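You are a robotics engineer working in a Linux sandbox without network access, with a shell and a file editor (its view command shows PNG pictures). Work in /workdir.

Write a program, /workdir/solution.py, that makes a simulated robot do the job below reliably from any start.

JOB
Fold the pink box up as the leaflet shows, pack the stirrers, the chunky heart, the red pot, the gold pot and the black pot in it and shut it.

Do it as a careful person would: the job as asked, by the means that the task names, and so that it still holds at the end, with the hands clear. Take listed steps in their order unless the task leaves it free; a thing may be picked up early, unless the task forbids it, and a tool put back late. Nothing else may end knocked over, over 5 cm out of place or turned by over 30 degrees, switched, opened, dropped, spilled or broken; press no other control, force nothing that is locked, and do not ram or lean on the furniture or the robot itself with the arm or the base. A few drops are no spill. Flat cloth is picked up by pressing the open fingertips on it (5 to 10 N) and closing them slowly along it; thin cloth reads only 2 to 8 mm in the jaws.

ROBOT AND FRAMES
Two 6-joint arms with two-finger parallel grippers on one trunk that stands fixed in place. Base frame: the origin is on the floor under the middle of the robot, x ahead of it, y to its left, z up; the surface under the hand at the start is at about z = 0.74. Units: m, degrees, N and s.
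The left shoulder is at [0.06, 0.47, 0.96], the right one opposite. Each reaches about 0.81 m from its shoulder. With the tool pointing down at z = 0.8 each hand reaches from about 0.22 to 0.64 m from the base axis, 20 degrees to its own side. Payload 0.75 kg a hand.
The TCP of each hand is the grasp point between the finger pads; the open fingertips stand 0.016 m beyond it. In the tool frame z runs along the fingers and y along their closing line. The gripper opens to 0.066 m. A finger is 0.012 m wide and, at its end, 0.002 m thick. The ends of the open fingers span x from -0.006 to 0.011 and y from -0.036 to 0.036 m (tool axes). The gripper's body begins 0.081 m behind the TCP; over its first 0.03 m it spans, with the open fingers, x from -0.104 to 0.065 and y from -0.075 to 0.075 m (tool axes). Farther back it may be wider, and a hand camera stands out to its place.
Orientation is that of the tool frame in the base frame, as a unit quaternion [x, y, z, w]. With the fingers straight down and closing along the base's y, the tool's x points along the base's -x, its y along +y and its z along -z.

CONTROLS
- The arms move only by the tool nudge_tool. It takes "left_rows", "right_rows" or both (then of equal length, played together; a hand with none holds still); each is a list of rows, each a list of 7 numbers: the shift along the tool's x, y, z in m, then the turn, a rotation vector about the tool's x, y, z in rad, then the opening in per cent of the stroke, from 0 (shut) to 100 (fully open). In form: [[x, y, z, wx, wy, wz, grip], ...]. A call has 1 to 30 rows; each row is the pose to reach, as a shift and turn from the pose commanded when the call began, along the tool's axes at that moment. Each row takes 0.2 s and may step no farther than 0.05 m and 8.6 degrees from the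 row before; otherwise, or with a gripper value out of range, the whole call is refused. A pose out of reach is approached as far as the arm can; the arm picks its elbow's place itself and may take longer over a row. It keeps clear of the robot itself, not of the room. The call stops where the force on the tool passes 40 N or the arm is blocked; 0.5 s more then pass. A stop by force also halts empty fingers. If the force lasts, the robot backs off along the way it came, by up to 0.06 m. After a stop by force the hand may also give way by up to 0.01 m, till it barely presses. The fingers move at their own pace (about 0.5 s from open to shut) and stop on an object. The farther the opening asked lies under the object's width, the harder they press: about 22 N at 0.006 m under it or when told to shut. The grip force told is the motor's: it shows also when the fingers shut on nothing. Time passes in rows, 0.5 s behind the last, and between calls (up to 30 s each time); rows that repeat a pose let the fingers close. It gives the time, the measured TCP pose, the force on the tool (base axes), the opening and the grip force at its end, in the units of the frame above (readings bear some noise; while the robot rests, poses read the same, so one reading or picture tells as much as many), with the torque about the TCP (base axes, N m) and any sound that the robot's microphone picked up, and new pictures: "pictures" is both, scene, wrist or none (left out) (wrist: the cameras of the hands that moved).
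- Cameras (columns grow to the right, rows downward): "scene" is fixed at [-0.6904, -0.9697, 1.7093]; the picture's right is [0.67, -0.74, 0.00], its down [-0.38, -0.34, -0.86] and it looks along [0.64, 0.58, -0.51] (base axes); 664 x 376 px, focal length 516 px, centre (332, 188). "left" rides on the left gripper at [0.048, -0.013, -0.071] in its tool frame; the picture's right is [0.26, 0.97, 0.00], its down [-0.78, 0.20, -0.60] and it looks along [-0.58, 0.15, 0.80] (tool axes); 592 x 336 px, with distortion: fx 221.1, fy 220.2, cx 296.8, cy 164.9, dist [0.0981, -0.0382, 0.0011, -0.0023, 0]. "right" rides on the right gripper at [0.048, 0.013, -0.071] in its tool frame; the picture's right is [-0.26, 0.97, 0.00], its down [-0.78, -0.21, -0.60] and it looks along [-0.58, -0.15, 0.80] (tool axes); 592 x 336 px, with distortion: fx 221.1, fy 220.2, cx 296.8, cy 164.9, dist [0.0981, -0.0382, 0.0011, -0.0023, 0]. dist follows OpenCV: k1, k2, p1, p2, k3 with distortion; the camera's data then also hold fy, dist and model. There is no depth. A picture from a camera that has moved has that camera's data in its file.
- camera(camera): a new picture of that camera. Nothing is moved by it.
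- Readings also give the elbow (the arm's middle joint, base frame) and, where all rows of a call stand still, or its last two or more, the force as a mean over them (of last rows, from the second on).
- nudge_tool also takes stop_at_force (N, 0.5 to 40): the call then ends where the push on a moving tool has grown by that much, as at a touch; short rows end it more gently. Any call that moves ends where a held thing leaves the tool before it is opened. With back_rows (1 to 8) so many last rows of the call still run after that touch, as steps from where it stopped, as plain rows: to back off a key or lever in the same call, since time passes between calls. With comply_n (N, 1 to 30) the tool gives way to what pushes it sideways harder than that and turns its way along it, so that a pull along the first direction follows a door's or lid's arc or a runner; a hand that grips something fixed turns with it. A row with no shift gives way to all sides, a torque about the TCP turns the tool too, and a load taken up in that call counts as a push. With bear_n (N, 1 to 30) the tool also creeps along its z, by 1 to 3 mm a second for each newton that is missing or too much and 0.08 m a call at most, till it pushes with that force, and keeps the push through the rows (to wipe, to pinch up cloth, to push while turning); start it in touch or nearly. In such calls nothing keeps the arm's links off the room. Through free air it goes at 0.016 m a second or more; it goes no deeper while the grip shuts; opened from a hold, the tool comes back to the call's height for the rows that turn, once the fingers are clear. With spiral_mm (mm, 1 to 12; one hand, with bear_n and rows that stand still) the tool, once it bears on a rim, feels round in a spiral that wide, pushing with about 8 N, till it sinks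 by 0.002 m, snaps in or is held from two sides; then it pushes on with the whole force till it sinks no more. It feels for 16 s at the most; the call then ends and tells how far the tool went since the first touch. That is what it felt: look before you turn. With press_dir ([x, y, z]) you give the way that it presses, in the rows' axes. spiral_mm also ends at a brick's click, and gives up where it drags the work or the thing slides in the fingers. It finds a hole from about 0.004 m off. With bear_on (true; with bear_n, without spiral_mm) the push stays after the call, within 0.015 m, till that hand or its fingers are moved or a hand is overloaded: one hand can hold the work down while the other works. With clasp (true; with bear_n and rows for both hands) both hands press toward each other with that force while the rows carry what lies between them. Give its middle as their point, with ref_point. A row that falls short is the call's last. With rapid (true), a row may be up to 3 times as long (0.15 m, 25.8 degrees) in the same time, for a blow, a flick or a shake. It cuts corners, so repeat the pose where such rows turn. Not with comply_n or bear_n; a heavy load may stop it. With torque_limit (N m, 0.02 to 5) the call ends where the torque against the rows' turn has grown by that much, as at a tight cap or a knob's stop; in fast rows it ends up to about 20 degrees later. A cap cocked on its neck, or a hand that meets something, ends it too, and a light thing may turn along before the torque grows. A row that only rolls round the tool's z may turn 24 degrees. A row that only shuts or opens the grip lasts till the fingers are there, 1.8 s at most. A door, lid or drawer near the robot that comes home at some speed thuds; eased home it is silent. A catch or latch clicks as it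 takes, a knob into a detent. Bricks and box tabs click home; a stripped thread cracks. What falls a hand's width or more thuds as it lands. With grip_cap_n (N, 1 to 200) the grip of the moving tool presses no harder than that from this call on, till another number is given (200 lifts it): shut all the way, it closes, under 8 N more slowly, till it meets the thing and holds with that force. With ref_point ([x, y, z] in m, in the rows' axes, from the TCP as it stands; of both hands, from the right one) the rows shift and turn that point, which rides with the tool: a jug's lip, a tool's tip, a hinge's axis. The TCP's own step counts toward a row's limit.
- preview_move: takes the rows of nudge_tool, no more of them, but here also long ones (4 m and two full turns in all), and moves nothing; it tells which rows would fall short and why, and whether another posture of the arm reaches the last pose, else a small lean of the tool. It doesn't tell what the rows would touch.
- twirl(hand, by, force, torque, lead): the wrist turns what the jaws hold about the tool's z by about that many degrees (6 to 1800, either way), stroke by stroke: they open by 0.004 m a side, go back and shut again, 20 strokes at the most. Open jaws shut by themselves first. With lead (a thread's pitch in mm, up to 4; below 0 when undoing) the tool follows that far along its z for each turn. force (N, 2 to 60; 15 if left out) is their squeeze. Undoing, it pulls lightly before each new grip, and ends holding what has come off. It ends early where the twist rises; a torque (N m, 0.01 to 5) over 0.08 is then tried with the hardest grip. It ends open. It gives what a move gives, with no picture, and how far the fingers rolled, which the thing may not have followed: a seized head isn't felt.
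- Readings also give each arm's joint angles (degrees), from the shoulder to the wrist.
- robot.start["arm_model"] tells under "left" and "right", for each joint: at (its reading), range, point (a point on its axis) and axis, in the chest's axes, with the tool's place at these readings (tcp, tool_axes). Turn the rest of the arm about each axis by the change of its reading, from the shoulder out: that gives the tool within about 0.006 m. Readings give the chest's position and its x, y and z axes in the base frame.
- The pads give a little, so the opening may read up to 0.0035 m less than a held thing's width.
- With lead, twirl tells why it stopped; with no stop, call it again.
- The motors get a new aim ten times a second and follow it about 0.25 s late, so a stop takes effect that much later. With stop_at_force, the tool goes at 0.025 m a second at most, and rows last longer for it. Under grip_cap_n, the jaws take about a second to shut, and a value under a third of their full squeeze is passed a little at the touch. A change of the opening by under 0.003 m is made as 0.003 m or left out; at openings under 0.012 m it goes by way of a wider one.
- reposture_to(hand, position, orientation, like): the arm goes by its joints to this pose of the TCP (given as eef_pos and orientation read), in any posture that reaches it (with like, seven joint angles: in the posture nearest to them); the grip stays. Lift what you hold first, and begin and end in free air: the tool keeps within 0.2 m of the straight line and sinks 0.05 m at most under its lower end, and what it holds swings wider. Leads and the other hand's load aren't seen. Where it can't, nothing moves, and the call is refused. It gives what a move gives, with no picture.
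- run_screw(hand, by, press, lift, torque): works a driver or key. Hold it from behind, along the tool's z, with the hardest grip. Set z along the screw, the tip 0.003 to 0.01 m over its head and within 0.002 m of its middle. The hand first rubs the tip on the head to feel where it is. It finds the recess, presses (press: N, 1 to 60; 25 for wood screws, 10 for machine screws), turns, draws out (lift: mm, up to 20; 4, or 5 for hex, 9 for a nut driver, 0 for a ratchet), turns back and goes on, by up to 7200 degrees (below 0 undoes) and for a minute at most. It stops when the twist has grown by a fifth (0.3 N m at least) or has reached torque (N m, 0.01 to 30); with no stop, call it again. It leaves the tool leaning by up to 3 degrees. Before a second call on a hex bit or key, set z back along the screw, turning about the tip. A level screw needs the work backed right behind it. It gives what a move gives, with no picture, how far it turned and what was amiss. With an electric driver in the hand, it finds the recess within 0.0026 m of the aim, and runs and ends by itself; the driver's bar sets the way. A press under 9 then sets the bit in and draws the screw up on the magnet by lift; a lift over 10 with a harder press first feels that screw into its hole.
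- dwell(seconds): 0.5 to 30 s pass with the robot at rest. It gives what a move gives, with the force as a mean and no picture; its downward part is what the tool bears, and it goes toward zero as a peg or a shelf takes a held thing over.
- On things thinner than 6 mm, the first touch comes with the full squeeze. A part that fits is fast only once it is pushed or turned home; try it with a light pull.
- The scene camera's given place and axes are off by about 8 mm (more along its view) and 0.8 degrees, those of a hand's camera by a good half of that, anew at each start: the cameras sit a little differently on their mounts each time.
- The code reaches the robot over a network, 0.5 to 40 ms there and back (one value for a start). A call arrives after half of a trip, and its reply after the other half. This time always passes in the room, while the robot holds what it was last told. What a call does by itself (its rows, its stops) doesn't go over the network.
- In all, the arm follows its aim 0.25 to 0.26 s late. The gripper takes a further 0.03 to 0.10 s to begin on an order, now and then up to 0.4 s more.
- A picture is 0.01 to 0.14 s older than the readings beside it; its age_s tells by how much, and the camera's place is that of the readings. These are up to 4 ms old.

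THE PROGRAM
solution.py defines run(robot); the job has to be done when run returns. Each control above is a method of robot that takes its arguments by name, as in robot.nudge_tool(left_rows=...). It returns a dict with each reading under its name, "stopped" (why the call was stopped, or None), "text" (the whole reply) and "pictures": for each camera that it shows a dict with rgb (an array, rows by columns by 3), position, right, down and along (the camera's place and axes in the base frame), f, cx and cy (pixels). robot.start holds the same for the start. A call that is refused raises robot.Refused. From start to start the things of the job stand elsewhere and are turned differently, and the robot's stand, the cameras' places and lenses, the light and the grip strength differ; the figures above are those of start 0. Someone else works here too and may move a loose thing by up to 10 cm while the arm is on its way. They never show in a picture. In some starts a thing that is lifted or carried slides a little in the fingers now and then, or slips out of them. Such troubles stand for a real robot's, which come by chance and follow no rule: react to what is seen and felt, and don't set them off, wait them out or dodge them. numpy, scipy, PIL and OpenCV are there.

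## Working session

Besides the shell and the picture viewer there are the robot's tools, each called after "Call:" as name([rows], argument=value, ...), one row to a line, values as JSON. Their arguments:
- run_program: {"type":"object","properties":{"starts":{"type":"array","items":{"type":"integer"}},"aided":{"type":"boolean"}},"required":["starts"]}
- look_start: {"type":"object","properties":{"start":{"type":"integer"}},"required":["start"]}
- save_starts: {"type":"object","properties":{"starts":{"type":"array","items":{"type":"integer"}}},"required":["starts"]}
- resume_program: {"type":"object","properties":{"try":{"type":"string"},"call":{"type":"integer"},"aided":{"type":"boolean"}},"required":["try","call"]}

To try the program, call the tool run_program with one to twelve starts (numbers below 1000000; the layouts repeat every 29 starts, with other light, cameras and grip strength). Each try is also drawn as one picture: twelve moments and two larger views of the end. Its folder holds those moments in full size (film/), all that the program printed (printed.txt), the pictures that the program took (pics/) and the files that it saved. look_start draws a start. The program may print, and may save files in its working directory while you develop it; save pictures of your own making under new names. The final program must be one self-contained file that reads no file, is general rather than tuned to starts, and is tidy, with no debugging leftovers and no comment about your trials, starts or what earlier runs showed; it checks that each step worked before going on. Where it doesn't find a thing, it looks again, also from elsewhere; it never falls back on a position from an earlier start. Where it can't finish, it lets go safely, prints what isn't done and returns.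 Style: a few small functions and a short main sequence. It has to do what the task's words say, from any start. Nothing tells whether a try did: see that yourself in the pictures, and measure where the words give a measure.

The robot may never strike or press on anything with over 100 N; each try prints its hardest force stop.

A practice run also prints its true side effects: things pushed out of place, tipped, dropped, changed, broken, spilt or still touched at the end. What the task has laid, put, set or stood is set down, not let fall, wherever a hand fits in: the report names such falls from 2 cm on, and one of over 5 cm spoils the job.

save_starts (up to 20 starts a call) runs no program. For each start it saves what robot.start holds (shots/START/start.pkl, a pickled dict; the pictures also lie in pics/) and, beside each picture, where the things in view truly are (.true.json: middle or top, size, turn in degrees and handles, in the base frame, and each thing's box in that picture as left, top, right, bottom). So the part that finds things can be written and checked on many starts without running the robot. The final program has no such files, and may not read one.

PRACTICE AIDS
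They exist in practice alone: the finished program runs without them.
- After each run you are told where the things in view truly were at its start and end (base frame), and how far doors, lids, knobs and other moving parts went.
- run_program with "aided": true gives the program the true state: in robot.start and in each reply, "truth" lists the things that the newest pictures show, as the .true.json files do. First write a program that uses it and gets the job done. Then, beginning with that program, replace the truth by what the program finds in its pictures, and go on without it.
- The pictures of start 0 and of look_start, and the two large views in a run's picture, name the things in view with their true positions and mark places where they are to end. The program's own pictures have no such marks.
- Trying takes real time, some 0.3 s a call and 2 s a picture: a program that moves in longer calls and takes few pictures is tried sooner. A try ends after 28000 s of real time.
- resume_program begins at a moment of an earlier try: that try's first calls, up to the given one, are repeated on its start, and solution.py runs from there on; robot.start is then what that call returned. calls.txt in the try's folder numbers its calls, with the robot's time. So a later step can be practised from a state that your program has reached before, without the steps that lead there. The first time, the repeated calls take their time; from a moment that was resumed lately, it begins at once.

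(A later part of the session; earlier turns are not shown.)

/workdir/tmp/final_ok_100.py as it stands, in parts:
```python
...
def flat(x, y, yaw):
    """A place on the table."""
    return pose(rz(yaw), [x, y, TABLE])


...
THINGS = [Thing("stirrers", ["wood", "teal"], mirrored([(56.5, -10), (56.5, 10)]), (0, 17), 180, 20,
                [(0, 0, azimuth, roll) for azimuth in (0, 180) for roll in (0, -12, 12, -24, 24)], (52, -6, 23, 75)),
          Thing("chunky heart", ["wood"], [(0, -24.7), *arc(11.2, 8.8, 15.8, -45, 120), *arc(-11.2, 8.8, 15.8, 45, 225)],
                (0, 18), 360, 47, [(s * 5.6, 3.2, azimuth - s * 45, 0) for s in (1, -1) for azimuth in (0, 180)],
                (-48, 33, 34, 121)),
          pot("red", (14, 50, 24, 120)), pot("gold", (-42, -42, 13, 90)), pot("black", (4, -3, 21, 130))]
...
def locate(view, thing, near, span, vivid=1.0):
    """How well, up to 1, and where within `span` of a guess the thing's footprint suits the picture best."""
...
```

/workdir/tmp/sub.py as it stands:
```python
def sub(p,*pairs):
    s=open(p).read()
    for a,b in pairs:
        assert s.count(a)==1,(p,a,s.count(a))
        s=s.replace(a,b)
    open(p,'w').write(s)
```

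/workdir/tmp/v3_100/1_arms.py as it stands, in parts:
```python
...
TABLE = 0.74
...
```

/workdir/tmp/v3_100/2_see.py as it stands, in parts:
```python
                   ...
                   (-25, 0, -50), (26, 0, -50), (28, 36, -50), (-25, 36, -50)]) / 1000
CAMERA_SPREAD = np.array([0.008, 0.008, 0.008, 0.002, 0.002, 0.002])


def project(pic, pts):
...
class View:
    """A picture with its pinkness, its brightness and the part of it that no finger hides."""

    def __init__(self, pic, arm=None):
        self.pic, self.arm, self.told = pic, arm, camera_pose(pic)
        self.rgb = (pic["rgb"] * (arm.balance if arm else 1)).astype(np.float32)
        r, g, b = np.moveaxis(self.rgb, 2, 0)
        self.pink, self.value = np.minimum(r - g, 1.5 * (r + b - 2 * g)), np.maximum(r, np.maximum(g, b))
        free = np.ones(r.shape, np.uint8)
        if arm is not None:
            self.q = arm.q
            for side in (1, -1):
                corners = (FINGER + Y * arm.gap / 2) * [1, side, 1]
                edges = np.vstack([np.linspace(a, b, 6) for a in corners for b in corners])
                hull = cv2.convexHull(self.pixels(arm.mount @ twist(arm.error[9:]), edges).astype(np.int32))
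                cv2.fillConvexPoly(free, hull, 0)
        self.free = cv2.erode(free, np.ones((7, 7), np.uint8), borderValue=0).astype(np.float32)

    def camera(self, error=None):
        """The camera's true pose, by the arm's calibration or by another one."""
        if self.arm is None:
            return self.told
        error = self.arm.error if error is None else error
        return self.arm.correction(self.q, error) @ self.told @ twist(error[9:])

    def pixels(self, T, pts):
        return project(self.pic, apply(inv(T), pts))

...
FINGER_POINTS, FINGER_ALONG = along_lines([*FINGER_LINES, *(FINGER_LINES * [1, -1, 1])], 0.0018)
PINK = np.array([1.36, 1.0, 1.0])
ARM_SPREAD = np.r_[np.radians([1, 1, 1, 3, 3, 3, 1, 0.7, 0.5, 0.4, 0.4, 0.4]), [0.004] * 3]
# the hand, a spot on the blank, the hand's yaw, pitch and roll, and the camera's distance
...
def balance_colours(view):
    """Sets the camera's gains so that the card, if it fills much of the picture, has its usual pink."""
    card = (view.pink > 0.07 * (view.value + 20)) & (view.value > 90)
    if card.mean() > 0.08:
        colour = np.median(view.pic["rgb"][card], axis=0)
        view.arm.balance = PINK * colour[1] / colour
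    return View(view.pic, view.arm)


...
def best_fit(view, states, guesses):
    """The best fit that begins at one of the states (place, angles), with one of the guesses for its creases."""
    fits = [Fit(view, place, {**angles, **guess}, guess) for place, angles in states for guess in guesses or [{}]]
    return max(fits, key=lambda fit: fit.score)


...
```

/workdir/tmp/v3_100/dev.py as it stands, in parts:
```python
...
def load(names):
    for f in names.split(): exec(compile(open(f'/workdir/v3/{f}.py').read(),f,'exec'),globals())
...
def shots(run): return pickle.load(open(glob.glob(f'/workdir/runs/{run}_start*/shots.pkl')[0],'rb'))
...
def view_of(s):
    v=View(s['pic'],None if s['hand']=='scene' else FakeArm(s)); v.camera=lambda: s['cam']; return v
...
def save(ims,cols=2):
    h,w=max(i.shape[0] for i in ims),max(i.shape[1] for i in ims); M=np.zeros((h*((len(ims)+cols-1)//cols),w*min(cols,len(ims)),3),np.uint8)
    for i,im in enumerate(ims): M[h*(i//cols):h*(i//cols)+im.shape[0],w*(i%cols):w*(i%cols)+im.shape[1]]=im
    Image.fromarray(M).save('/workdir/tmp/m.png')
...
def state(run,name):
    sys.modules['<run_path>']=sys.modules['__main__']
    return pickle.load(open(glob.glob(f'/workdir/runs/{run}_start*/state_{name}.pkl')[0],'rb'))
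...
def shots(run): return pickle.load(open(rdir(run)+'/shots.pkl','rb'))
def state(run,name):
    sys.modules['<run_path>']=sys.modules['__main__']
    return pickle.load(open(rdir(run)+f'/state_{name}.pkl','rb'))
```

```bash
cd /workdir && cat > tmp/ox.py <<'EOF'
exec(open('/workdir/v3/dev.py').read())
n,rig,box,_=state('102','crease_lid')
print('balance',[a.balance for a in rig.arms])
S=shots('102')
ims=[]
for i in (32,38,39,45):
    s=S[i]; s['balance']=rig.right.balance
    v=view_of(s)
    rgb=s['pic']['rgb']
    for (x,y) in ((330,60),(400,60),(300,120),(120,60),(200,100),(480,60)):
        print(i,(x,y),rgb[y-2:y+3,x-2:x+3].reshape(-1,3).mean(0).round(), (v.pink/(v.value+20))[y-2:y+3,x-2:x+3].mean().round(3),end=' | ')
    print()
    m=np.clip(v.pink/(v.value+20)*800,0,255).astype(np.uint8)
    m=np.dstack([m,m,m]); m[(v.pink>0.15*(v.value+20))]//=np.array([1,2,2],np.uint8)
    ims+= [rgb,m]
save(ims,2)
EOF
python3 tmp/ox.py
```

```text
balance [array([1.0604, 1.    , 1.0231]), array([0.9794, 1.    , 1.0736])]
32 (330, 60) [254. 219. 208.] 0.111 | 32 (400, 60) [48. 40. 34.] 0.072 | 32 (300, 120) [255. 212. 201.] 0.138 | 32 (120, 60) [201. 130. 120.] 0.307 | 32 (200, 100) [225. 151. 140.] 0.287 | 32 (480, 60) [154. 107.  73.] 0.127 | 
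38 (330, 60) [254. 223. 212.] 0.099 | 38 (400, 60) [254. 222. 211.] 0.1 | 38 (300, 120) [254. 216. 206.] 0.122 | 38 (120, 60) [155. 160. 157.] -0.045 | 38 (200, 100) [215. 156. 146.] 0.234 | 38 (480, 60) [255. 233. 223.] 0.06 | 
39 (330, 60) [255. 230. 219.] 0.072 | 39 (400, 60) [255. 230. 219.] 0.074 | 39 (300, 120) [254. 223. 212.] 0.097 | 39 (120, 60) [159. 164. 161.] -0.046 | 39 (200, 100) [183. 143. 135.] 0.167 | 39 (480, 60) [255. 240. 229.] 0.036 | 
45 (330, 60) [255. 209. 199.] 0.149 | 45 (400, 60) [255. 218. 208.] 0.115 | 45 (300, 120) [254. 201. 191.] 0.179 | 45 (120, 60) [192. 124. 114.] 0.31 | 45 (200, 100) [218. 146. 137.] 0.289 | 45 (480, 60) [133.  96.  66.] 0.102 | 
```

View /workdir/tmp/m.png

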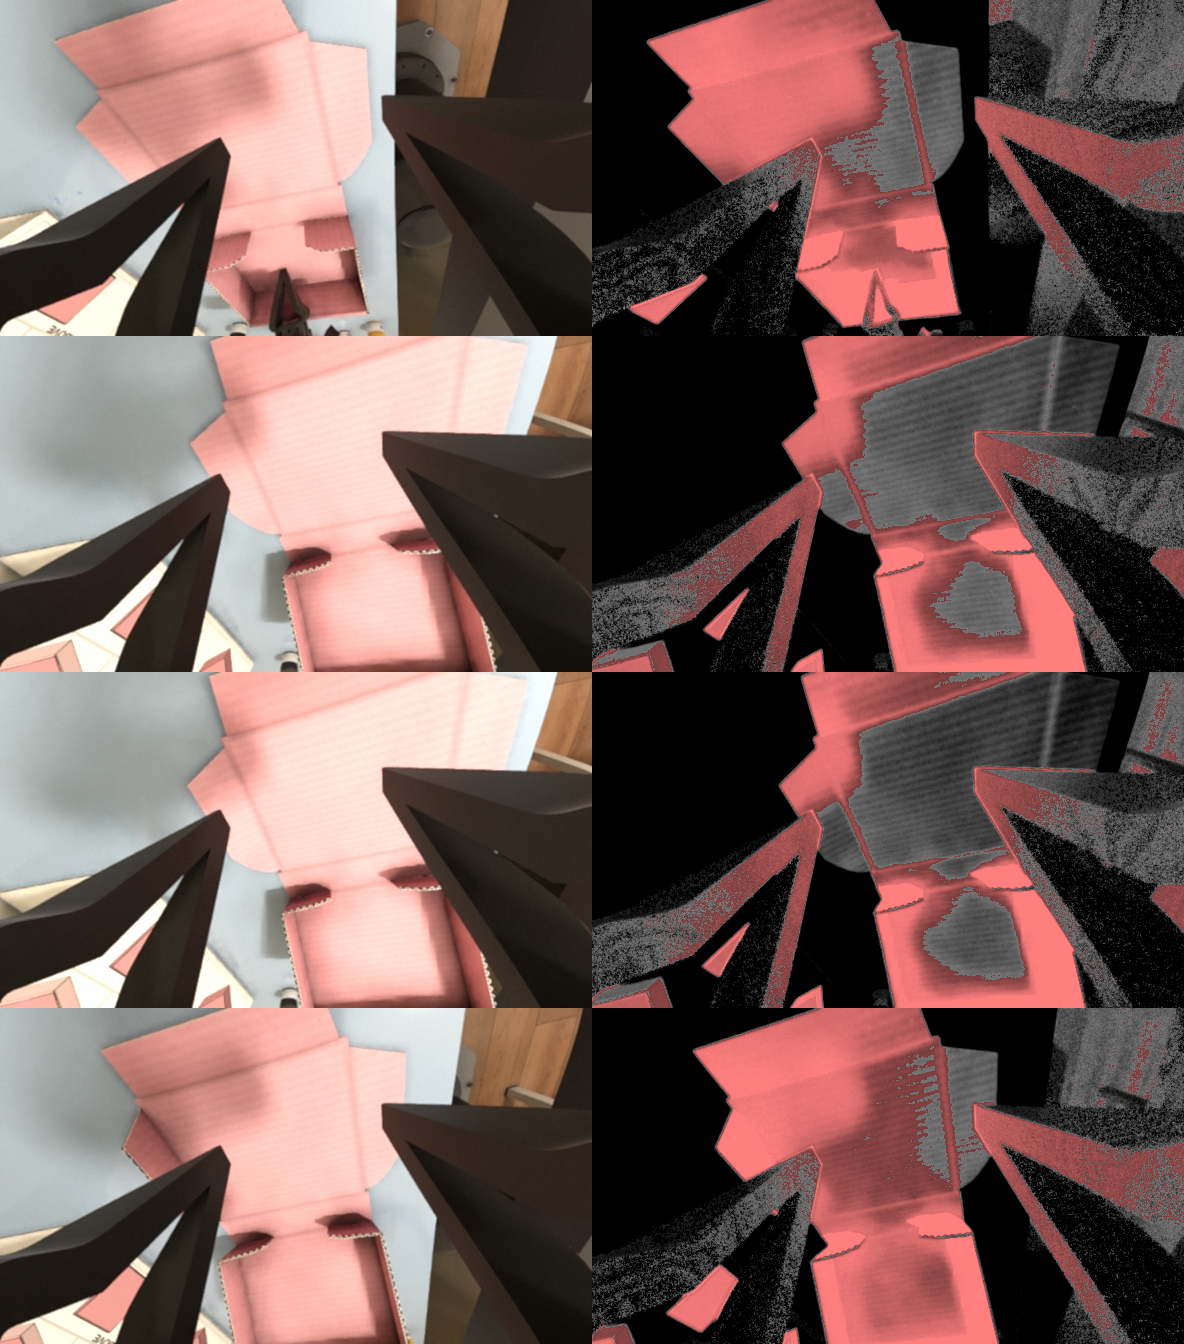

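```bash
cd /workdir
cat > tmp/ox2.py <<'EOF'
import glob,cv2,numpy as np,os
num=lambda p:int(os.path.basename(p).split('_')[0])
seen={}
for d in sorted(glob.glob('runs/0[7-9]*_start*')+glob.glob('runs/1*_start*')):
    s=int(d.split('start')[1])
    out=[]
    for hand in('left','right'):
        ps=sorted(glob.glob(d+f'/pics/*_{hand}.png'),key=num)[1:]
        if len(ps)<20: break
        c=[];g=[]
        for p in ps[::4]:
            im=cv2.imread(p)[::3,::3].astype(int); b,gg,r=np.moveaxis(im,2,0)
            card=(r-gg>12)&(r+b-2*gg>0)&(r>90)
            if card.sum()>500: c.append((r[card]>=252).mean()); g.append(np.percentile(gg[card],90))
        out+=[max(c),max(g),min(g)]
    if len(out)==6: seen[s]=out
A=np.array(list(seen.values())); K=np.array(list(seen))
print(len(K))
for j,n in enumerate(['Lclip','Lg','Lgmin','Rclip','Rg','Rgmin']):
    o=np.argsort(-A[:,j]) if 'min' not in n else np.argsort(A[:,j])
    print(n,[(int(K[i]),round(float(A[i,j]),2)) for i in o[:7]],'median',np.median(A[:,j]).round(2))
EOF
python3 tmp/ox2.py; sed -n 1330,1530p tmp/final_ok_100.py
```

```text
126
Lclip [(136, 0.49), (170, 0.48), (113, 0.35), (150, 0.3), (129, 0.25), (94, 0.25), (49, 0.23)] median 0.0
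Lg [(150, 232.0), (19, 219.0), (146, 215.0), (170, 214.0), (152, 213.0), (4, 213.0), (113, 211.0)] median 171.5
Lgmin [(18, 106.0), (163, 107.0), (156, 116.0), (29, 116.0), (93, 117.0), (174, 117.0), (122, 117.0)] median 134.5
Rclip [(170, 0.68), (143, 0.5), (34, 0.38), (145, 0.36), (129, 0.31), (110, 0.28), (8, 0.27)] median 0.0
Rg [(170, 222.0), (145, 211.0), (34, 210.0), (173, 206.8), (143, 206.0), (110, 201.0), (132, 194.0)] median 165.0
Rgmin [(169, 104.0), (155, 108.0), (142, 113.0), (166, 113.0), (24, 115.0), (174, 115.0), (98, 116.0)] median 136.0
          Thing("chunky heart", ["wood"], [(0, -24.7), *arc(11.2, 8.8, 15.8, -45, 120), *arc(-11.2, 8.8, 15.8, 45, 225)],
                (0, 18), 360, 47, [(s * 5.6, 3.2, azimuth - s * 45, 0) for s in (1, -1) for azimuth in (0, 180)],
                (-48, 33, 34, 121)),
          pot("red", (14, 50, 24, 120)), pot("gold", (-42, -42, 13, 90)), pot("black", (4, -3, 21, 130))]


def coloured(view, colours, vivid):
    """+1 where the picture has one of the colours, at least so vivid, -1 elsewhere and 0 where the fingers hide it."""
    r, g, b = np.moveaxis(cv2.GaussianBlur(view.rgb, (0, 0), 0.7), 2, 0)
    value = np.maximum(r, np.maximum(g, b)) + 5
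    warm, yellow = (r - g) / value, (g - b) / value
    masks = {"red": warm > 0.55 * vivid,
             "gold": (yellow > 0.38 * vivid) & (warm > 0.15 * vivid),
             "black": (value * vivid < 0.55 * np.median(value[view.free > 0])) & (np.abs(warm) < 0.25),
             "wood": (yellow > 0.14 * vivid) & (yellow < 0.45) & (warm > 0) & (warm < 0.33),
             "teal": warm < -0.35}
    return view.free * (2 * np.any([masks[colour] for colour in colours], 0).astype(np.float32) - 1)


def locate(view, thing, near, span, vivid=1.0):
    """How well, up to 1, and where within `span` of a guess the thing's footprint suits the picture best."""
    whole, middle = coloured(view, thing.colours, vivid), coloured(view, thing.colours[-1:], vivid)
    camera, fine_turns = view.camera(), range(-8, 9, 2) if thing.period else [0]
    for cell, reach, turns in ((0.002, span, range(0, thing.period + 1, 10)), (0.0007, 0.005, fine_turns)):
        count = int((reach + 0.066) / cell)
        ys, xs = cell * np.mgrid[-count:count + 1, -count:count + 1]
        layers = [apply(near, np.stack([xs, ys, np.full_like(xs, z)], -1)) for z in thing.band]
        footprint = np.minimum(*[sample(whole, view.pixels(camera, pts)) * view.shows(camera, pts) for pts in layers])
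        weight = (0.8 + 0.2 * sample(middle, view.pixels(camera, layers[1]))) * (np.maximum(abs(xs), abs(ys)) <= reach)
        options = []
        for yaw in np.radians(turns):
            scores = weight * cv2.filter2D(footprint, -1, thing.stencil(yaw, cell), borderType=cv2.BORDER_CONSTANT)
            options.append((scores.max(), slid(near, [xs.flat[scores.argmax()], ys.flat[scores.argmax()], yaw])))
        score, near = best(options)
    return score, near


# ----------------------------------------------------------------------------------------------------------- packing

CARRY = 0.07
STAND_EDGE = np.array([0.17, 0.833])
# spots that together give the left hand's camera a view of all that it reaches of the table
LOOKOUTS = [(0.38, 0.17), (0.53, 0.2), (0.37, 0.33), (0.33, 0.04), (0.5, 0.06),
            (0.52, 0.38), (0.27, 0.2), (0.38, -0.08), (0.62, 0.25), (0.3, 0.45)]


def seek(rig, thing, places):
    """Looks for a thing where it was last and then all over the table, noting the place of every thing that is seen."""
    arm, likeliest = rig.left, (0.4, None)
    lookouts = [(x, y, 0) for x, y in LOOKOUTS]
    if thing in places:
        x, y = places.pop(thing)[:2, 3]
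        lookouts[:0] = (x, y, 0), (x, y, -50)
    for x, y, turn in lookouts:
        way = [x, y, TABLE] - SHOULDER[arm.hand]
        rig.swing(arm, viewpoint(arm, [x, y, TABLE], np.degrees(np.arctan2(way[1], way[0])) + turn, 8, 0, 0.3), gap=STROKE)
        view = rig.look(arm)
        seen = {other: locate(view, other, flat(x, y, 0), 0.18) for other in THINGS}
        places.update({other: place for other, (score, place) in seen.items() if score > 0.66})
        if thing in places:
            return places[thing]
        likeliest = best([likeliest, seen[thing]])
    if likeliest[1] is None:
        raise Trouble(f"the {thing.name} cannot be found")
    return places.setdefault(thing, likeliest[1])


def hand_cloud(gap):
    """Points on the fingers' edges, on their rail and under the camera, in the tool's frame."""
    root = [(-0.023, 0, -0.05), (0.023, 0, -0.05), (0.023, 0.029, -0.05), (-0.023, 0.029, -0.05)]
    finger = np.linspace(FINGER[:4], root, 15).reshape(-1, 3) + Y * gap / 2
    rail = np.mgrid[-0.02:0.021:0.02, -0.075:0.076:0.015, -0.081:-0.08].reshape(3, -1).T
    camera = np.mgrid[0.035:0.066:0.01, -0.035:0.011:0.009, -0.072:-0.07].reshape(3, -1).T
    return np.vstack([finger, finger * [1, -1, 1], rail, camera])


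def gets_to(arm, T, gap):
    """Whether the arm reaches a pose with ease and with the hand clear of the robot's stand."""
    if not arm.at_ease(T):
        return False
    pts = apply(fk(arm.hand, arm.motors(T)), hand_cloud(gap))
    return np.hypot(*np.maximum(pts[:, ::2] - STAND_EDGE, 0).T).min() > 0.016


def grasp_at(thing, lean, spot, azimuth, roll=0.0):
    """The hand on a thing that stands on a spot, with the camera on the side of the wrist."""
    way, height = rz(azimuth)[:, 0], thing.band[1]
    middle, pointing = pose(rotmat(roll * way), [*spot, height / 2 + 0.008 * abs(roll)]), slant(way, lean)
    return hand_at(middle, pointing * (0.3 * height - 0.001), pointing, np.cross(Z, way))


def room(obstacles, poses, cloud):
    """The clearance of a cloud of points at each pose, as far as it matters."""
    return obstacles.query([apply(T, cloud) for T in poses], distance_upper_bound=0.01)[0].min(1).clip(0, 0.009)


def grip_options(arm, obstacles, thing, place, lean):
    """The grips in the thing's frame that the arm gets to, rated by their clearance, the wrist's ease and their roll."""
    options, gap = [], thing.width + 0.022
    for grip in (grasp_at(thing, lean, *grip) for grip in thing.grips):
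        take = place @ grip
        if gets_to(arm, take, gap) and arm.reaches(raised(take, CARRY)):
            q = arm.motors(take)
            ease = min(q[4], 0.6) - 0.1 * abs(q[3]) - 0.1 * abs(q[5])
            options.append((room(obstacles, [take], hand_cloud(gap))[0] + 0.005 * ease - 0.04 * abs(take[2, 1]), grip))
    return options


def put_options(arm, obstacles, box, thing, grip, lean):
    """The hand's poses in the box that the arm reaches, rated by their clearance and their nearness to the berth."""
    spots, options = thing.spot + 0.008 * np.mgrid[-14:15, -9:10].reshape(2, -1).T, []
    spots = spots[(np.abs(spots) < [0.075, 0.066]).all(1)]
    cloud = np.vstack([hand_cloud(thing.width + 0.006), apply(inv(grip), thing.cloud)])
    for turn in (0, -20, 20):
        puts = [raised(grasp_at(thing, lean, spot, np.radians(thing.facing + turn)), CARD) for spot in spots]
        scores = room(obstacles, [box.place @ put for put in puts], cloud[apply(puts[0], cloud)[:, 2] > 0.012])
        scores -= 0.15 * np.linalg.norm(spots - thing.spot, axis=1) + 5e-5 * abs(turn)
        chosen = next((i for i in np.argsort(-scores) if arm.at_ease(box.place @ puts[i])), None)
        if chosen is not None:
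            options.append((scores[chosen], puts[chosen]))
    return options


def plan(arm, box, thing, places):
    """The grip in the thing's frame and the hand's pose in the box that best keep clear of the walls and the others."""
    others = [apply(place, other.cloud) for other, place in places.items() if other is not thing]
    obstacles, options = cKDTree(np.vstack([apply(box.place, surface(box.angles, 0.004)), *others])), []
    for lean in range(10 + (thing.lean - 10) % 7, 42, 7):
        grips = grip_options(arm, obstacles, thing, places[thing], lean)
        if grips:
            merit, grip = best(grips)
            options += [(score + 0.5 * merit - 1e-4 * abs(lean - thing.lean), grip, put)
                        for score, put in put_options(arm, obstacles, box, thing, grip, lean)]
    if not options:
        raise Trouble(f"the {thing.name} cannot be reached")
    return best(options)[1:]


def pick(rig, thing, place, grip, trusted):
    """Takes a thing up after a close look, which may fail if its place is trusted; tells whether it is in the fingers."""
    arm = rig.left
    close = arm.within_reach(place @ grip @ pose(p=-0.09 * Z))
    rig.swing(arm, close if gets_to(arm, close, STROKE) else raised(close, 0.035), gap=STROKE)
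    view = rig.look(arm)
    score, now = best([locate(view, thing, place, 0.03, vivid) for vivid in (1, 0.65)])
    if score < 0.45 and trusted:
        score, now = 1, place
    take, (distance, turn) = now @ grip, apart(now, place)
    if score < 0.45 or distance > 0.018 or turn > 0.3 or not arm.reaches(take):
        return False
    rig.swing(arm, raised(take, 0.035), gap=thing.width + 0.022)
    rig.go(arm, take, speed=0.01)
    rig.go(arm, take, take, gap=0, grip_cap_n=200)
    if abs(arm.gap - thing.width) < 0.007:
        return rig.go(arm, raised(take, CARRY), speed=0.015)
    rig.go(arm, take, gap=STROKE)
    rig.go(arm, raised(take, CARRY))
    return False


def put_in(rig, thing, grip, put):
    """Carries what the left hand holds just over the walls and sets it down; gives up where it slips out."""
    arm, underside = rig.left, apply(inv(grip), np.c_[thing.outline, np.zeros(len(thing.outline))])
    way = [raised(T, TABLE + CARRY - apply(T, underside)[:, 2].min()) for T in arm.way_to(raised(put, CARRY))]
    if rig.go(arm, *way, speed=0.018) and rig.go(arm, raised(put, 0.015), speed=0.012):
        rig.go(arm, put, put, speed=0.005)
    rig.go(arm, arm.aim, gap=arm.gap + 0.008)
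    rig.go(arm, arm.within_reach(raised(arm.aim, 0.09)), speed=0.015)


def pack_one(rig, box, thing, places):
    """Puts a thing in the box, again and again till it is seen there."""
    for attempt in range(8):
        frame = box.look(rig.left, FRONT_VIEW)
        place = seek(rig, thing, places)
        if (np.abs(apply(inv(box.place), place[:3, 3])[:2]) < [0.09, 0.078]).all():
            return
        grip, put = plan(rig.left, box, thing, places)
        if pick(rig, thing, place, grip, trusted=attempt > 1):
            put_in(rig, thing, grip, frame @ put)
            places[thing] = laid_flat(rig.left.aim @ inv(grip))
    raise Trouble(f"the {thing.name} cannot be put in the box")


def pack_things(rig, box):
    places = {}
    for thing in THINGS:
        if thing not in places:
            seek(rig, thing, places)
    for thing in THINGS:
        pack_one(rig, box, thing, places)
    rig.park(rig.left)


# -------------------------------------------------------------------------------------------------- shutting the lid

# the back wall's and the lid's angle, how far up the lid the right hand pushes, and the hand's lean
LID_PATH = [(55, 0, 0.14, 58), (75, 3, 0.13, 52), (88, 12, 0.125, 50), (89, 20, 0.113, 48), (89, 30, 0.1, 47),
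            (89, 45, 0.066, 40), (89, 52, 0.058, 37), (89, 62, 0.06, 35), (89, 67, 0.06, 33)]
```

```bash
cd /workdir && cat tmp/sub.py; nproc; ls -d runs/09[6-9]_start* | tr '\n' ' '; cat > tmp/ox3.py <<'EOF'
exec(open('/workdir/v3/dev.py').read())
from multiprocessing import Pool
cv2.setNumThreads(1)
def fixed(v,mode):
    raw=v.pic['rgb'].astype(np.float32); r,g,b=np.moveaxis(v.rgb,2,0)
    if mode=='old': return v
    if mode=='hard':
        w=(raw[...,0]>248)&(raw[...,1]<246)
    else:
        w=np.clip((raw[...,0]-240)/12,0,1)*np.clip((252-raw[...,1])/8,0,1)
    k={'hard':4,'soft':4,'soft2':2,'soft8':8}.get(mode,4)
    top={'low':1.28}.get(mode,1.36)
    r=(r+w*np.maximum(top*g-k*np.maximum(g-b,0)-r,0)).astype(np.float32)
    v.pink=np.minimum(r-g,1.5*(r+b-2*g)); v.value=np.maximum(r,np.maximum(g,b)); return v
MODES=sys.argv[1].split(',')
def job(a):
    d,gain=a
    sys.modules['<run_path>']=sys.modules['__main__']
    _,rig,_,_=pickle.load(open(d+'/state_raise_sides.pkl','rb'))
    out=[]
    for s in pickle.load(open(d+'/shots.pkl','rb')):
        if s['tag']!='box' or s['hand']=='scene': continue
        s['balance']=rig.arms[s['hand']=='right'].balance
        s['pic']=dict(s['pic'],rgb=np.clip(s['pic']['rgb']*gain,0,255).astype(np.uint8))
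        row=[]
        for m in MODES:
            f=best_fit(fixed(view_of(s),m),[(s['place'],s['angles'])],s['guesses'])
            e=[abs(f.angles[k]-s['truth'][k]['now']) for k in (s['guesses'][0] if s['guesses'] else []) if k in s['truth']]
            row+=[f.share,max(e+[0])]
        out.append(row)
    return d,gain,np.array(out)
jobs=[('runs/102_start170',1.0),('runs/102_start170',1.1),('runs/097_start34',1.0),('runs/097_start34',1.15)]+[(d,g) for d in sorted(glob.glob('runs/099_start*'))[:4] for g in (1.35,1.55)]
with Pool(4) as p:
    for d,g,A in p.imap(job,jobs):
        print(d[5:],g,len(A),' | '.join(f"{m} {A[:,2*i].mean():.2f} min {A[:,2*i].min():.2f} bad {(A[:,2*i+1]>8).sum()} e{A[:,2*i+1].clip(0,8).mean():.1f}" for i,m in enumerate(MODES)),flush=True)
EOF
time OMP_NUM_THREADS=1 OPENBLAS_NUM_THREADS=1 python3 tmp/ox3.py old,hard,soft,low
```

```text
def sub(p,*pairs):
    s=open(p).read()
    for a,b in pairs:
        assert s.count(a)==1,(p,a,s.count(a))
        s=s.replace(a,b)
    open(p,'w').write(s)
2
runs/096_start154 runs/097_start31 runs/097_start33 runs/097_start34 runs/097_start35 runs/097_start36 runs/097_start37 runs/098_start33 runs/099_start51 runs/099_start52 runs/099_start53 runs/099_start54 runs/099_start55 runs/099_start56 runs/099_start57 runs/099_start58 runs/099_start59 runs/099_start60 102_start170 1.0 70 old 0.75 min 0.54 bad 0 e0.8 | hard 0.79 min 0.66 bad 0 e0.7 | soft 0.79 min 0.64 bad 0 e0.7 | low 0.79 min 0.66 bad 0 e0.7
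102_start170 1.1 70 old 0.66 min 0.40 bad 5 e1.2 | hard 0.77 min 0.64 bad 0 e0.7 | soft 0.77 min 0.63 bad 0 e0.7 | low 0.77 min 0.60 bad 0 e0.8
097_start34 1.0 70 old 0.81 min 0.66 bad 0 e0.5 | hard 0.81 min 0.66 bad 0 e0.5 | soft 0.81 min 0.66 bad 0 e0.5 | low 0.81 min 0.66 bad 0 e0.5
097_start34 1.15 70 old 0.76 min 0.38 bad 2 e0.9 | hard 0.80 min 0.65 bad 1 e0.6 | soft 0.80 min 0.64 bad 0 e0.5 | low 0.80 min 0.65 bad 1 e0.6
Still running in the background as job /tmp/bash_jobs.1000/d903feac2749 (pid 18430).
```

```bash
cd /workdir && cat > solution.py <<'EOF'
def run(robot):
    r = robot.camera(camera="right")
    print([(t["name"][9:], t["now"]) for t in r["truth"] if "now" in t])
EOF
```

```text
(no output)
```

Call:
resume_program(try="101_start170", call=330, aided=true)

```text
start 170: the program ran to its end; ended at 659 s after 1 calls; force stops 0; side effects: none; picture: runs/103_start170/film.png
truly, at the start (base frame, m): pink box middle [0.377, -0.043, 0.741], turned -170.0 degrees; stirrers middle [0.579, 0.313, 0.748], turned -80.0 degrees; pink box inside top [0.378, -0.045, 0.743], turned -170.0 degrees; chunky heart middle [0.443, 0.277, 0.749], turned -122.0 degrees; red pot middle [0.353, 0.252, 0.755], turned -69.0 degrees; gold pot middle [0.283, 0.216, 0.755], turned -89.0 degrees; black pot middle [0.57, 0.146, 0.755], turned -161.0 degrees; pink box front wall middle [0.357, 0.067, 0.741], turned to -0.0 degrees (shut 90.0, open 0.0); pink box right side middle [0.257, -0.065, 0.741], turned to 0.0 degrees (shut 90.0, open 0.0); pink box wall top middle [0.352, 0.096, 0.741], turned to -0.0 degrees (shut 90.0, open 0.0); pink box back wall middle [0.397, -0.154, 0.741], turned to -0.0 degrees (shut 90.0, open 0.0);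 pink box right front ear middle [0.237, 0.046, 0.741], turned to -0.0 degrees (shut 90.0, open 0.0); pink box left side middle [0.498, -0.021, 0.741], turned to 0.0 degrees (shut 90.0, open 0.0); pink box inner wall middle [0.347, 0.124, 0.741], turned to -0.0 degrees (shut 90.0, open 0.0); pink box right back ear middle [0.277, -0.175, 0.741], turned to 0.0 degrees (shut 90.0, open 0.0); pink box left front ear middle [0.477, 0.089, 0.741], turned to -0.0 degrees (shut 90.0, open 0.0)
truly, at the end (base frame, m): pink box middle [0.39, -0.072, 0.742], turned 180.0 degrees; stirrers middle [0.579, 0.313, 0.748], turned -80.0 degrees; pink box inside top [0.39, -0.073, 0.743], turned 180.0 degrees; chunky heart middle [0.443, 0.277, 0.749], turned -122.0 degrees; red pot middle [0.353, 0.252, 0.755], turned -69.0 degrees; gold pot middle [0.283, 0.216, 0.755], turned -89.0 degrees; black pot middle [0.57, 0.146, 0.755], turned -161.0 degrees; pink box right front ear middle [0.323, 0.012, 0.767], turned to 89.6 degrees (shut 90.0, open 0.0); pink box wall top middle [0.391, 0.012, 0.793], turned to 88.3 degrees (shut 90.0, open 0.0); pink box right side middle [0.293, -0.071, 0.767], turned to 89.2 degrees (shut 90.0, open 0.0); pink box inner wall middle [0.391, 0.008, 0.768], turned to 90.9 degrees (shut 90.0, open 0.0); pink box front wall middle [0.391, 0.015, 0.767], turned to 89.4 degrees (shut 90.0, open 0.0); pink box left front ear middle [0.458, 0.012, 0.767], turned to 89.6 degrees (shut 90.0, open 0.0); pink box right back ear middle [0.322, -0.156, 0.767], turned to 87.1 degrees (shut 90.0, open 0.0); pink box left side middle [0.487, -0.072, 0.767], turned to 89.2 degrees (shut 90.0, open 0.0); pink box left back ear middle [0.458, -0.157, 0.767], turned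 to 86.6 degrees (shut 90.0, open 0.0)
truly, parts that move: pink box front wall turns from 90 (shut) to 0 (open) degrees: -0 at the start, -1.3 to 94.5 on the way, 89.4 at the end; pink box right side turns from 90 (shut) to 0 (open) degrees: 0 at the start, 0 to 127.3 on the way, 89.2 at the end; pink box wall top turns from 90 (shut) to 0 (open) degrees: -0 at the start, -0.1 to 89.3 on the way, 88.3 at the end; pink box back wall turns from 90 (shut) to 0 (open) degrees: -0 at the start, -1.9 to 0.4 on the way, -0 at the end; pink box right front ear turns from 90 (shut) to 0 (open) degrees: -0 at the start, -0.5 to 147.1 on the way, 89.6 at the end; pink box left side turns from 90 (shut) to 0 (open) degrees: 0 at the start, 0 to 139.2 on the way, 89.2 at the end; pink box inner wall turns from 90 (shut) to 0 (open) degrees: -0 at the start, -0.9 to 122.3 on the way, 90.9 at the end; pink box right back ear turns from 90 (shut) to 0 (open) degrees: 0 at the start, 0 to 147.7 on the way, 87.1 at the end
[('right front ear', 89.6), ('wall top', 88.3), ('right side', 89.2), ('inner wall', 90.9), ('front wall', 89.4), ('left front ear', 89.6), ('right back ear', 87.1), ('left side', 89.2), ('left back ear', 86.6)]
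```

```bash
cat /tmp/bash_jobs.1000/d903feac2749/stdout | tail -9; cat /tmp/bash_jobs.1000/d903feac2749/rc
```

```text
2
runs/096_start154 runs/097_start31 runs/097_start33 runs/097_start34 runs/097_start35 runs/097_start36 runs/097_start37 runs/098_start33 runs/099_start51 runs/099_start52 runs/099_start53 runs/099_start54 runs/099_start55 runs/099_start56 runs/099_start57 runs/099_start58 runs/099_start59 runs/099_start60 102_start170 1.0 70 old 0.75 min 0.54 bad 0 e0.8 | hard 0.79 min 0.66 bad 0 e0.7 | soft 0.79 min 0.64 bad 0 e0.7 | low 0.79 min 0.66 bad 0 e0.7
102_start170 1.1 70 old 0.66 min 0.40 bad 5 e1.2 | hard 0.77 min 0.64 bad 0 e0.7 | soft 0.77 min 0.63 bad 0 e0.7 | low 0.77 min 0.60 bad 0 e0.8
097_start34 1.0 70 old 0.81 min 0.66 bad 0 e0.5 | hard 0.81 min 0.66 bad 0 e0.5 | soft 0.81 min 0.66 bad 0 e0.5 | low 0.81 min 0.66 bad 0 e0.5
097_start34 1.15 70 old 0.76 min 0.38 bad 2 e0.9 | hard 0.80 min 0.65 bad 1 e0.6 | soft 0.80 min 0.64 bad 0 e0.5 | low 0.80 min 0.65 bad 1 e0.6
099_start51 1.35 70 old 0.82 min 0.68 bad 0 e0.5 | hard 0.83 min 0.71 bad 0 e0.4 | soft 0.83 min 0.71 bad 0 e0.5 | low 0.83 min 0.71 bad 0 e0.5
099_start51 1.55 70 old 0.74 min 0.43 bad 2 e0.8 | hard 0.81 min 0.67 bad 0 e0.5 | soft 0.81 min 0.68 bad 0 e0.5 | low 0.81 min 0.65 bad 0 e0.6
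099_start52 1.35 69 old 0.70 min 0.26 bad 5 e1.2 | hard 0.80 min 0.67 bad 0 e0.5 | soft 0.80 min 0.66 bad 0 e0.5 | low 0.81 min 0.67 bad 0 e0.5
099_start52 1.55 69 old 0.57 min 0.13 bad 15 e2.4 | hard 0.79 min 0.64 bad 1 e0.6 | soft 0.79 min 0.64 bad 0 e0.6 | low 0.79 min 0.64 bad 1 e0.7cat: /tmp/bash_jobs.1000/d903feac2749/rc: No such file or directory
```

```bash
cd /workdir && kill -- -$(cat /tmp/bash_jobs.1000/d903feac2749/pid) 2>/dev/null; cp tmp/final_ok_100.py solution.py
python3 - <<'EOF'
exec(open('tmp/sub.py').read())
sub('v3/2_see.py',
('''CAMERA_SPREAD = np.array([0.008, 0.008, 0.008, 0.002, 0.002, 0.002])
''','''CAMERA_SPREAD = np.array([0.008, 0.008, 0.008, 0.002, 0.002, 0.002])
PINK = np.array([1.36, 1.0, 1.0])
'''),
('''PINK = np.array([1.36, 1.0, 1.0])
ARM_SPREAD''','''ARM_SPREAD'''),
('''    """A picture with its pinkness, its brightness and the part of it that no finger hides."""
''','''    """A picture with its pinkness, its brightness and the part of it that no finger hides.

    Where the red is overexposed and the other colours suit the card, the card's red is put in its place."""
'''),
('''        r, g, b = np.moveaxis(self.rgb, 2, 0)
        self.pink''','''        r, g, b = np.moveaxis(self.rgb, 2, 0)
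        raw = pic["rgb"].astype(np.float32)
        self.burnt = np.clip((raw[..., 0] - 240) / 12, 0, 1)
        lost = np.maximum(float(PINK[0]) * g - 4 * np.maximum(g - b, 0) - r, 0)
        r = r + lost * self.burnt * np.clip((252 - raw[..., 1]) / 8, 0, 1)
        self.pink'''),
('''(view.value > 90)
''','''(view.value > 90) & (view.burnt < 0.5)
'''))
EOF
grep -n "PINK\|burnt" v3/[1-5]*.py
cat > tmp/ox4.py <<'EOF'
exec(open('/workdir/v3/dev.py').read())
if len(sys.argv)>1: exec(open(sys.argv[1]).read())
from multiprocessing import Pool
cv2.setNumThreads(1)
BY={t.name:t for t in THINGS}
def job(a):
    d,gain=a
    sys.modules['<run_path>']=sys.modules['__main__']
    _,rig,_,_=pickle.load(open(d+'/state_raise_sides.pkl','rb'))
    out={}
    for s in pickle.load(open(d+'/shots.pkl','rb')):
        if not s['tag'].startswith('thing'): continue
        t=BY[s['tag'][6:]]; x=s['truth'].get(t.name)
        if x is None: continue
        s['balance']=rig.left.balance
        near=flat(x['centre'][0]+.01,x['centre'][1],0)
        sc0,T0=locate(view_of(s),t,near,0.08)
        if sc0<0.66 or np.linalg.norm(T0[:2,3]-x['centre'][:2])>0.012: continue
        s['pic']=dict(s['pic'],rgb=np.clip(s['pic']['rgb']*gain,0,255).astype(np.uint8))
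        sc,T=locate(view_of(s),t,near,0.08)
        out.setdefault(t.name[:4],[]).append(f"{sc:.2f}"[1:]+('!' if np.linalg.norm(T[:2,3]-T0[:2,3])>0.004 else ''))
    return d,gain,out
jobs=[('runs/102_start170',g) for g in (1,1.15,1.3)]+[(d,g) for d in sorted(glob.glob('runs/099_start*'))[:3] for g in (1,1.4,1.6)]
with Pool(2) as p:
    for d,g,o in p.imap(job,jobs): print(d[-3:],g,' | '.join(k+' '+' '.join(v) for k,v in o.items()),flush=True)
EOF
time OMP_NUM_THREADS=1 OPENBLAS_NUM_THREADS=1 python3 tmp/ox4.py
```

```text
v3/2_see.py:140:PINK = np.array([1.36, 1.0, 1.0])
v3/2_see.py:170:        self.burnt = np.clip((raw[..., 0] - 240) / 12, 0, 1)
v3/2_see.py:171:        lost = np.maximum(float(PINK[0]) * g - 4 * np.maximum(g - b, 0) - r, 0)
v3/2_see.py:172:        r = r + lost * self.burnt * np.clip((252 - raw[..., 1]) / 8, 0, 1)
v3/2_see.py:365:    card = (view.pink > 0.07 * (view.value + 20)) & (view.value > 90) & (view.burnt < 0.5)
v3/2_see.py:368:        view.arm.balance = PINK * colour[1] / colour
170 1 stir .76 .78 .69 .69 | gold .80 .80 .88 .80 | chun .90 .93 .69 | red  .91 .94 .93 .94 .93 | blac .81 .85 .79
170 1.15 stir .77 .76 .69 .20 | gold .16! .82 .89 .18! | chun .29 .10! .28! | red  .90 .94 .93 .94 .92 | blac .81 .85 .79
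170 1.3 stir .61 .22 .18! .15! | gold .16! .17! .43 .18! | chun .14! .10! .15! | red  .88 .94 .93 .94 .77 | blac .81 .87 .78
t51 1 stir .76 .82 .77 .73 | chun .69 .91 .95 .90 | red  .92 .94 .91 | gold .87 .93 .82 | blac .76 .88 .86
t51 1.4 stir .57 .82 .77 .28 | chun .42! .68 .42 .21! | red  .92 .95 .91 | gold .45 .41 .17! | blac .76 .88 .84
t51 1.6 stir .23 .61 .49! .18 | chun .10! .39! .42! .21! | red  .92 .95 .93 | gold .17! .21 .17! | blac .75 .88 .84
t52 1 stir .79 .81 .76 | chun .91 .94 .90 | red  .91 .94 .89 | gold .85 .93 .85 | blac .81 .87 .88
t52 1.4 stir .60 .78 .46 | chun .22 .11! .20! | red  .91 .94 .89 | gold .87 .93 .17! | blac .81 .86 .87
t52 1.6 stir .24 .47 .20 | chun .20! .11! .20! | red  .91 .94 .91 | gold .17! .79 .17! | blac .85 .88 .87
t53 1 stir .83 .79 .79 .81 .78 .75 | red  .94 .92 .94 .90 | chun .92 .96 .90 | gold .88 .93 .86 | blac .79 .83 .83
t53 1.4 stir .84 .79 .79 .81 .78 .72 | red  .94 .92 .94 .90 | chun .93 .11! .20! | gold .89 .93 .28! | blac .79 .83 .82
t53 1.6 stir .47 .25 .67! .28 .67! .27 | red  .94 .92 .94 .92 | chun .20! .10! .20! | gold .16! .19! .17! | blac .79 .83 .82
real	0m33.951s
user	0m58.079s
sys	0m3.459s
```

```bash
cd /workdir && cat > tmp/c_new.py <<'EOF'
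def coloured(view, colours, vivid):
    r, g, b = np.moveaxis(cv2.GaussianBlur(view.rgb, (0, 0), 0.7), 2, 0)
    value = np.maximum(r, np.maximum(g, b)) + 5
    warm, yellow = (r - g) / value, (g - b) / value
    burnt = view.burnt > 0.5
    masks = {"red": warm > 0.55 * vivid,
             "gold": (yellow > 0.38 * vivid) & ((warm > 0.15 * vivid) | burnt),
             "black": (value * vivid < 0.55 * np.median(value[view.free > 0])) & (np.abs(warm) < 0.25),
             "wood": (yellow > np.interp(g, [245, 253], [0.14, THR]) * vivid) & (yellow < 0.45) & ((warm > 0) | burnt) & (warm < 0.33),
             "teal": warm < -0.35}
    return view.free * (2 * np.any([masks[colour] for colour in colours], 0).astype(np.float32) - 1)
THR=0.07
EOF
OMP_NUM_THREADS=1 OPENBLAS_NUM_THREADS=1 python3 tmp/ox4.py tmp/c_new.py
cat > tmp/ox5.py <<'EOF'
exec(open('/workdir/v3/dev.py').read())
BY={t.name:t for t in THINGS}
for d in ['runs/102_start170']+sorted(glob.glob('runs/099_start*'))[:2]:
    sys.modules['<run_path>']=sys.modules['__main__']
    _,rig,_,_=pickle.load(open(d+'/state_raise_sides.pkl','rb'))
    print(d,rig.left.balance)
    for s in pickle.load(open(d+'/shots.pkl','rb')):
        if s['tag'] not in('thing chunky heart','thing gold pot'): continue
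        t=BY[s['tag'][6:]]; x=s['truth'].get(t.name); v=view_of(s)
        u,w=v.pixels(s['cam'],np.array([[*x['centre'][:2],TABLE+t.band[1]]]))[0].round().astype(int)
        print(t.name[:4],s['pic']['rgb'][w-2:w+3,u-2:u+3].reshape(-1,3).mean(0).round(),end=' ')
    print()
EOF
python3 tmp/ox5.py
```

```text
170 1 stir .76 .78 .69 .71 | gold .80 .80 .88 .80 | chun .90 .93 .82 .72 | red  .91 .94 .93 .94 .93 | blac .81 .85 .79
170 1.15 stir .77 .78 .71 .47 | gold .84 .83 .89 .83 | chun .85 .91 .20! .52 | red  .90 .94 .93 .94 .92 | blac .81 .85 .79
170 1.3 stir .77 .57 .65 .16 | gold .83 .86 .91 .85 | chun .13 .10! .20! .15! | red  .88 .94 .93 .94 .77 | blac .81 .87 .78
t51 1 stir .76 .82 .77 .73 | chun .69 .91 .95 .90 | red  .92 .94 .91 | gold .87 .93 .82 | blac .76 .88 .86
t51 1.4 stir .78 .82 .77 .75 | chun .68 .90 .95 .89 | red  .92 .95 .91 | gold .89 .93 .87 | blac .76 .88 .84
t51 1.6 stir .76 .83 .78 .52 | chun .66 .89 .92 .42! | red  .92 .95 .93 | gold .90 .94 .89 | blac .75 .88 .84
t52 1 stir .79 .81 .76 | chun .91 .94 .90 | red  .91 .94 .89 | gold .85 .93 .85 | blac .81 .87 .88
t52 1.4 stir .80 .82 .77 | chun .90 .93 .89 | red  .91 .94 .89 | gold .87 .93 .89 | blac .81 .86 .87
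t52 1.6 stir .77 .82 .62 | chun .39! .13 .26! | red  .91 .94 .91 | gold .89 .94 .90 | blac .85 .88 .87
t53 1 stir .83 .79 .79 .81 .78 .75 | red  .94 .92 .94 .90 | chun .92 .96 .90 | gold .88 .93 .86 | blac .79 .83 .83
t53 1.4 stir .84 .81 .79 .82 .78 .78 | red  .94 .92 .94 .90 | chun .93 .95 .90 | gold .89 .94 .89 | blac .79 .83 .82
t53 1.6 stir .85 .79 .79 .81 .78 .75 | red  .94 .92 .94 .92 | chun .90 .91 .49 | gold .91 .94 .90 | blac .79 .83 .82
runs/102_start170 [1.0604 1.     1.0231]
gold [254. 254. 249.] gold [nan nan nan] gold [254. 212.  83.] chun [254. 236. 171.] chun [255. 238. 174.] chun [254. 254. 194.] chun [252. 231. 173.] gold [250. 194.  69.] gold [213. 154.  47.] gold [254. 215.  76.] 
runs/099_start51 [0.9841 1.     0.9664]
chun [21. 20. 20.] chun [nan nan nan] chun [196. 165. 121.] chun [194. 164. 120.] chun [199. 169. 126.] chun [216. 184. 139.] gold [208. 151.  52.] gold [208. 150.  51.] gold [218. 158.  57.] 
runs/099_start52 [0.9994 1.     0.9875]
chun [213. 186. 141.] chun [214. 187. 140.] chun [217. 187. 139.] gold [196. 144.  51.] gold [183. 133.  42.] gold [217. 161.  56.] /workdir/tmp/ox5.py:11: RuntimeWarning: Mean of empty slice.
  print(t.name[:4],s['pic']['rgb'][w-2:w+3,u-2:u+3].reshape(-1,3).mean(0).round(),end=' ')
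numpy/_core/_methods.py:136: RuntimeWarning: invalid value encountered in divide
  ret = um.true_divide(
```

```bash
cd /workdir && cat > tmp/ox6.py <<'EOF'
exec(open('/workdir/v3/dev.py').read()); exec(open('tmp/c_new.py').read())
n,rig,box,_=state('102','crease_lid')
ims=[]
for s in [s for s in shots('102') if s['tag']=='thing chunky heart'][2:]:
    s['balance']=rig.left.balance
    s['pic']=dict(s['pic'],rgb=np.clip(s['pic']['rgb']*1.15,0,255).astype(np.uint8))
    v=view_of(s); m=((coloured(v,['wood'],1)+1)*127).astype(np.uint8)
    ims+=[s['pic']['rgb'],np.dstack([m]*3)]
    print(s['pic']['rgb'][100:200:20,200:400:50].reshape(-1,3).tolist())
save(ims,2)
EOF
python3 tmp/ox6.py
```

```text
[[86, 69, 66], [255, 255, 255], [255, 189, 190], [240, 154, 156], [72, 65, 58], [244, 175, 175], [210, 139, 138], [238, 255, 255], [146, 108, 102], [164, 83, 78], [235, 227, 223], [239, 255, 255], [255, 203, 202], [255, 194, 189], [246, 255, 255], [242, 255, 255], [217, 142, 138], [177, 187, 187], [238, 255, 255], [232, 251, 255]]
[[65, 64, 59], [255, 224, 224], [255, 188, 186], [114, 123, 126], [64, 56, 49], [255, 229, 231], [255, 255, 204], [132, 142, 147], [60, 50, 43], [255, 233, 232], [255, 255, 202], [154, 167, 175], [71, 33, 32], [255, 185, 182], [139, 67, 65], [206, 226, 240], [221, 244, 255], [255, 203, 202], [250, 184, 181], [151, 163, 167]]
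```

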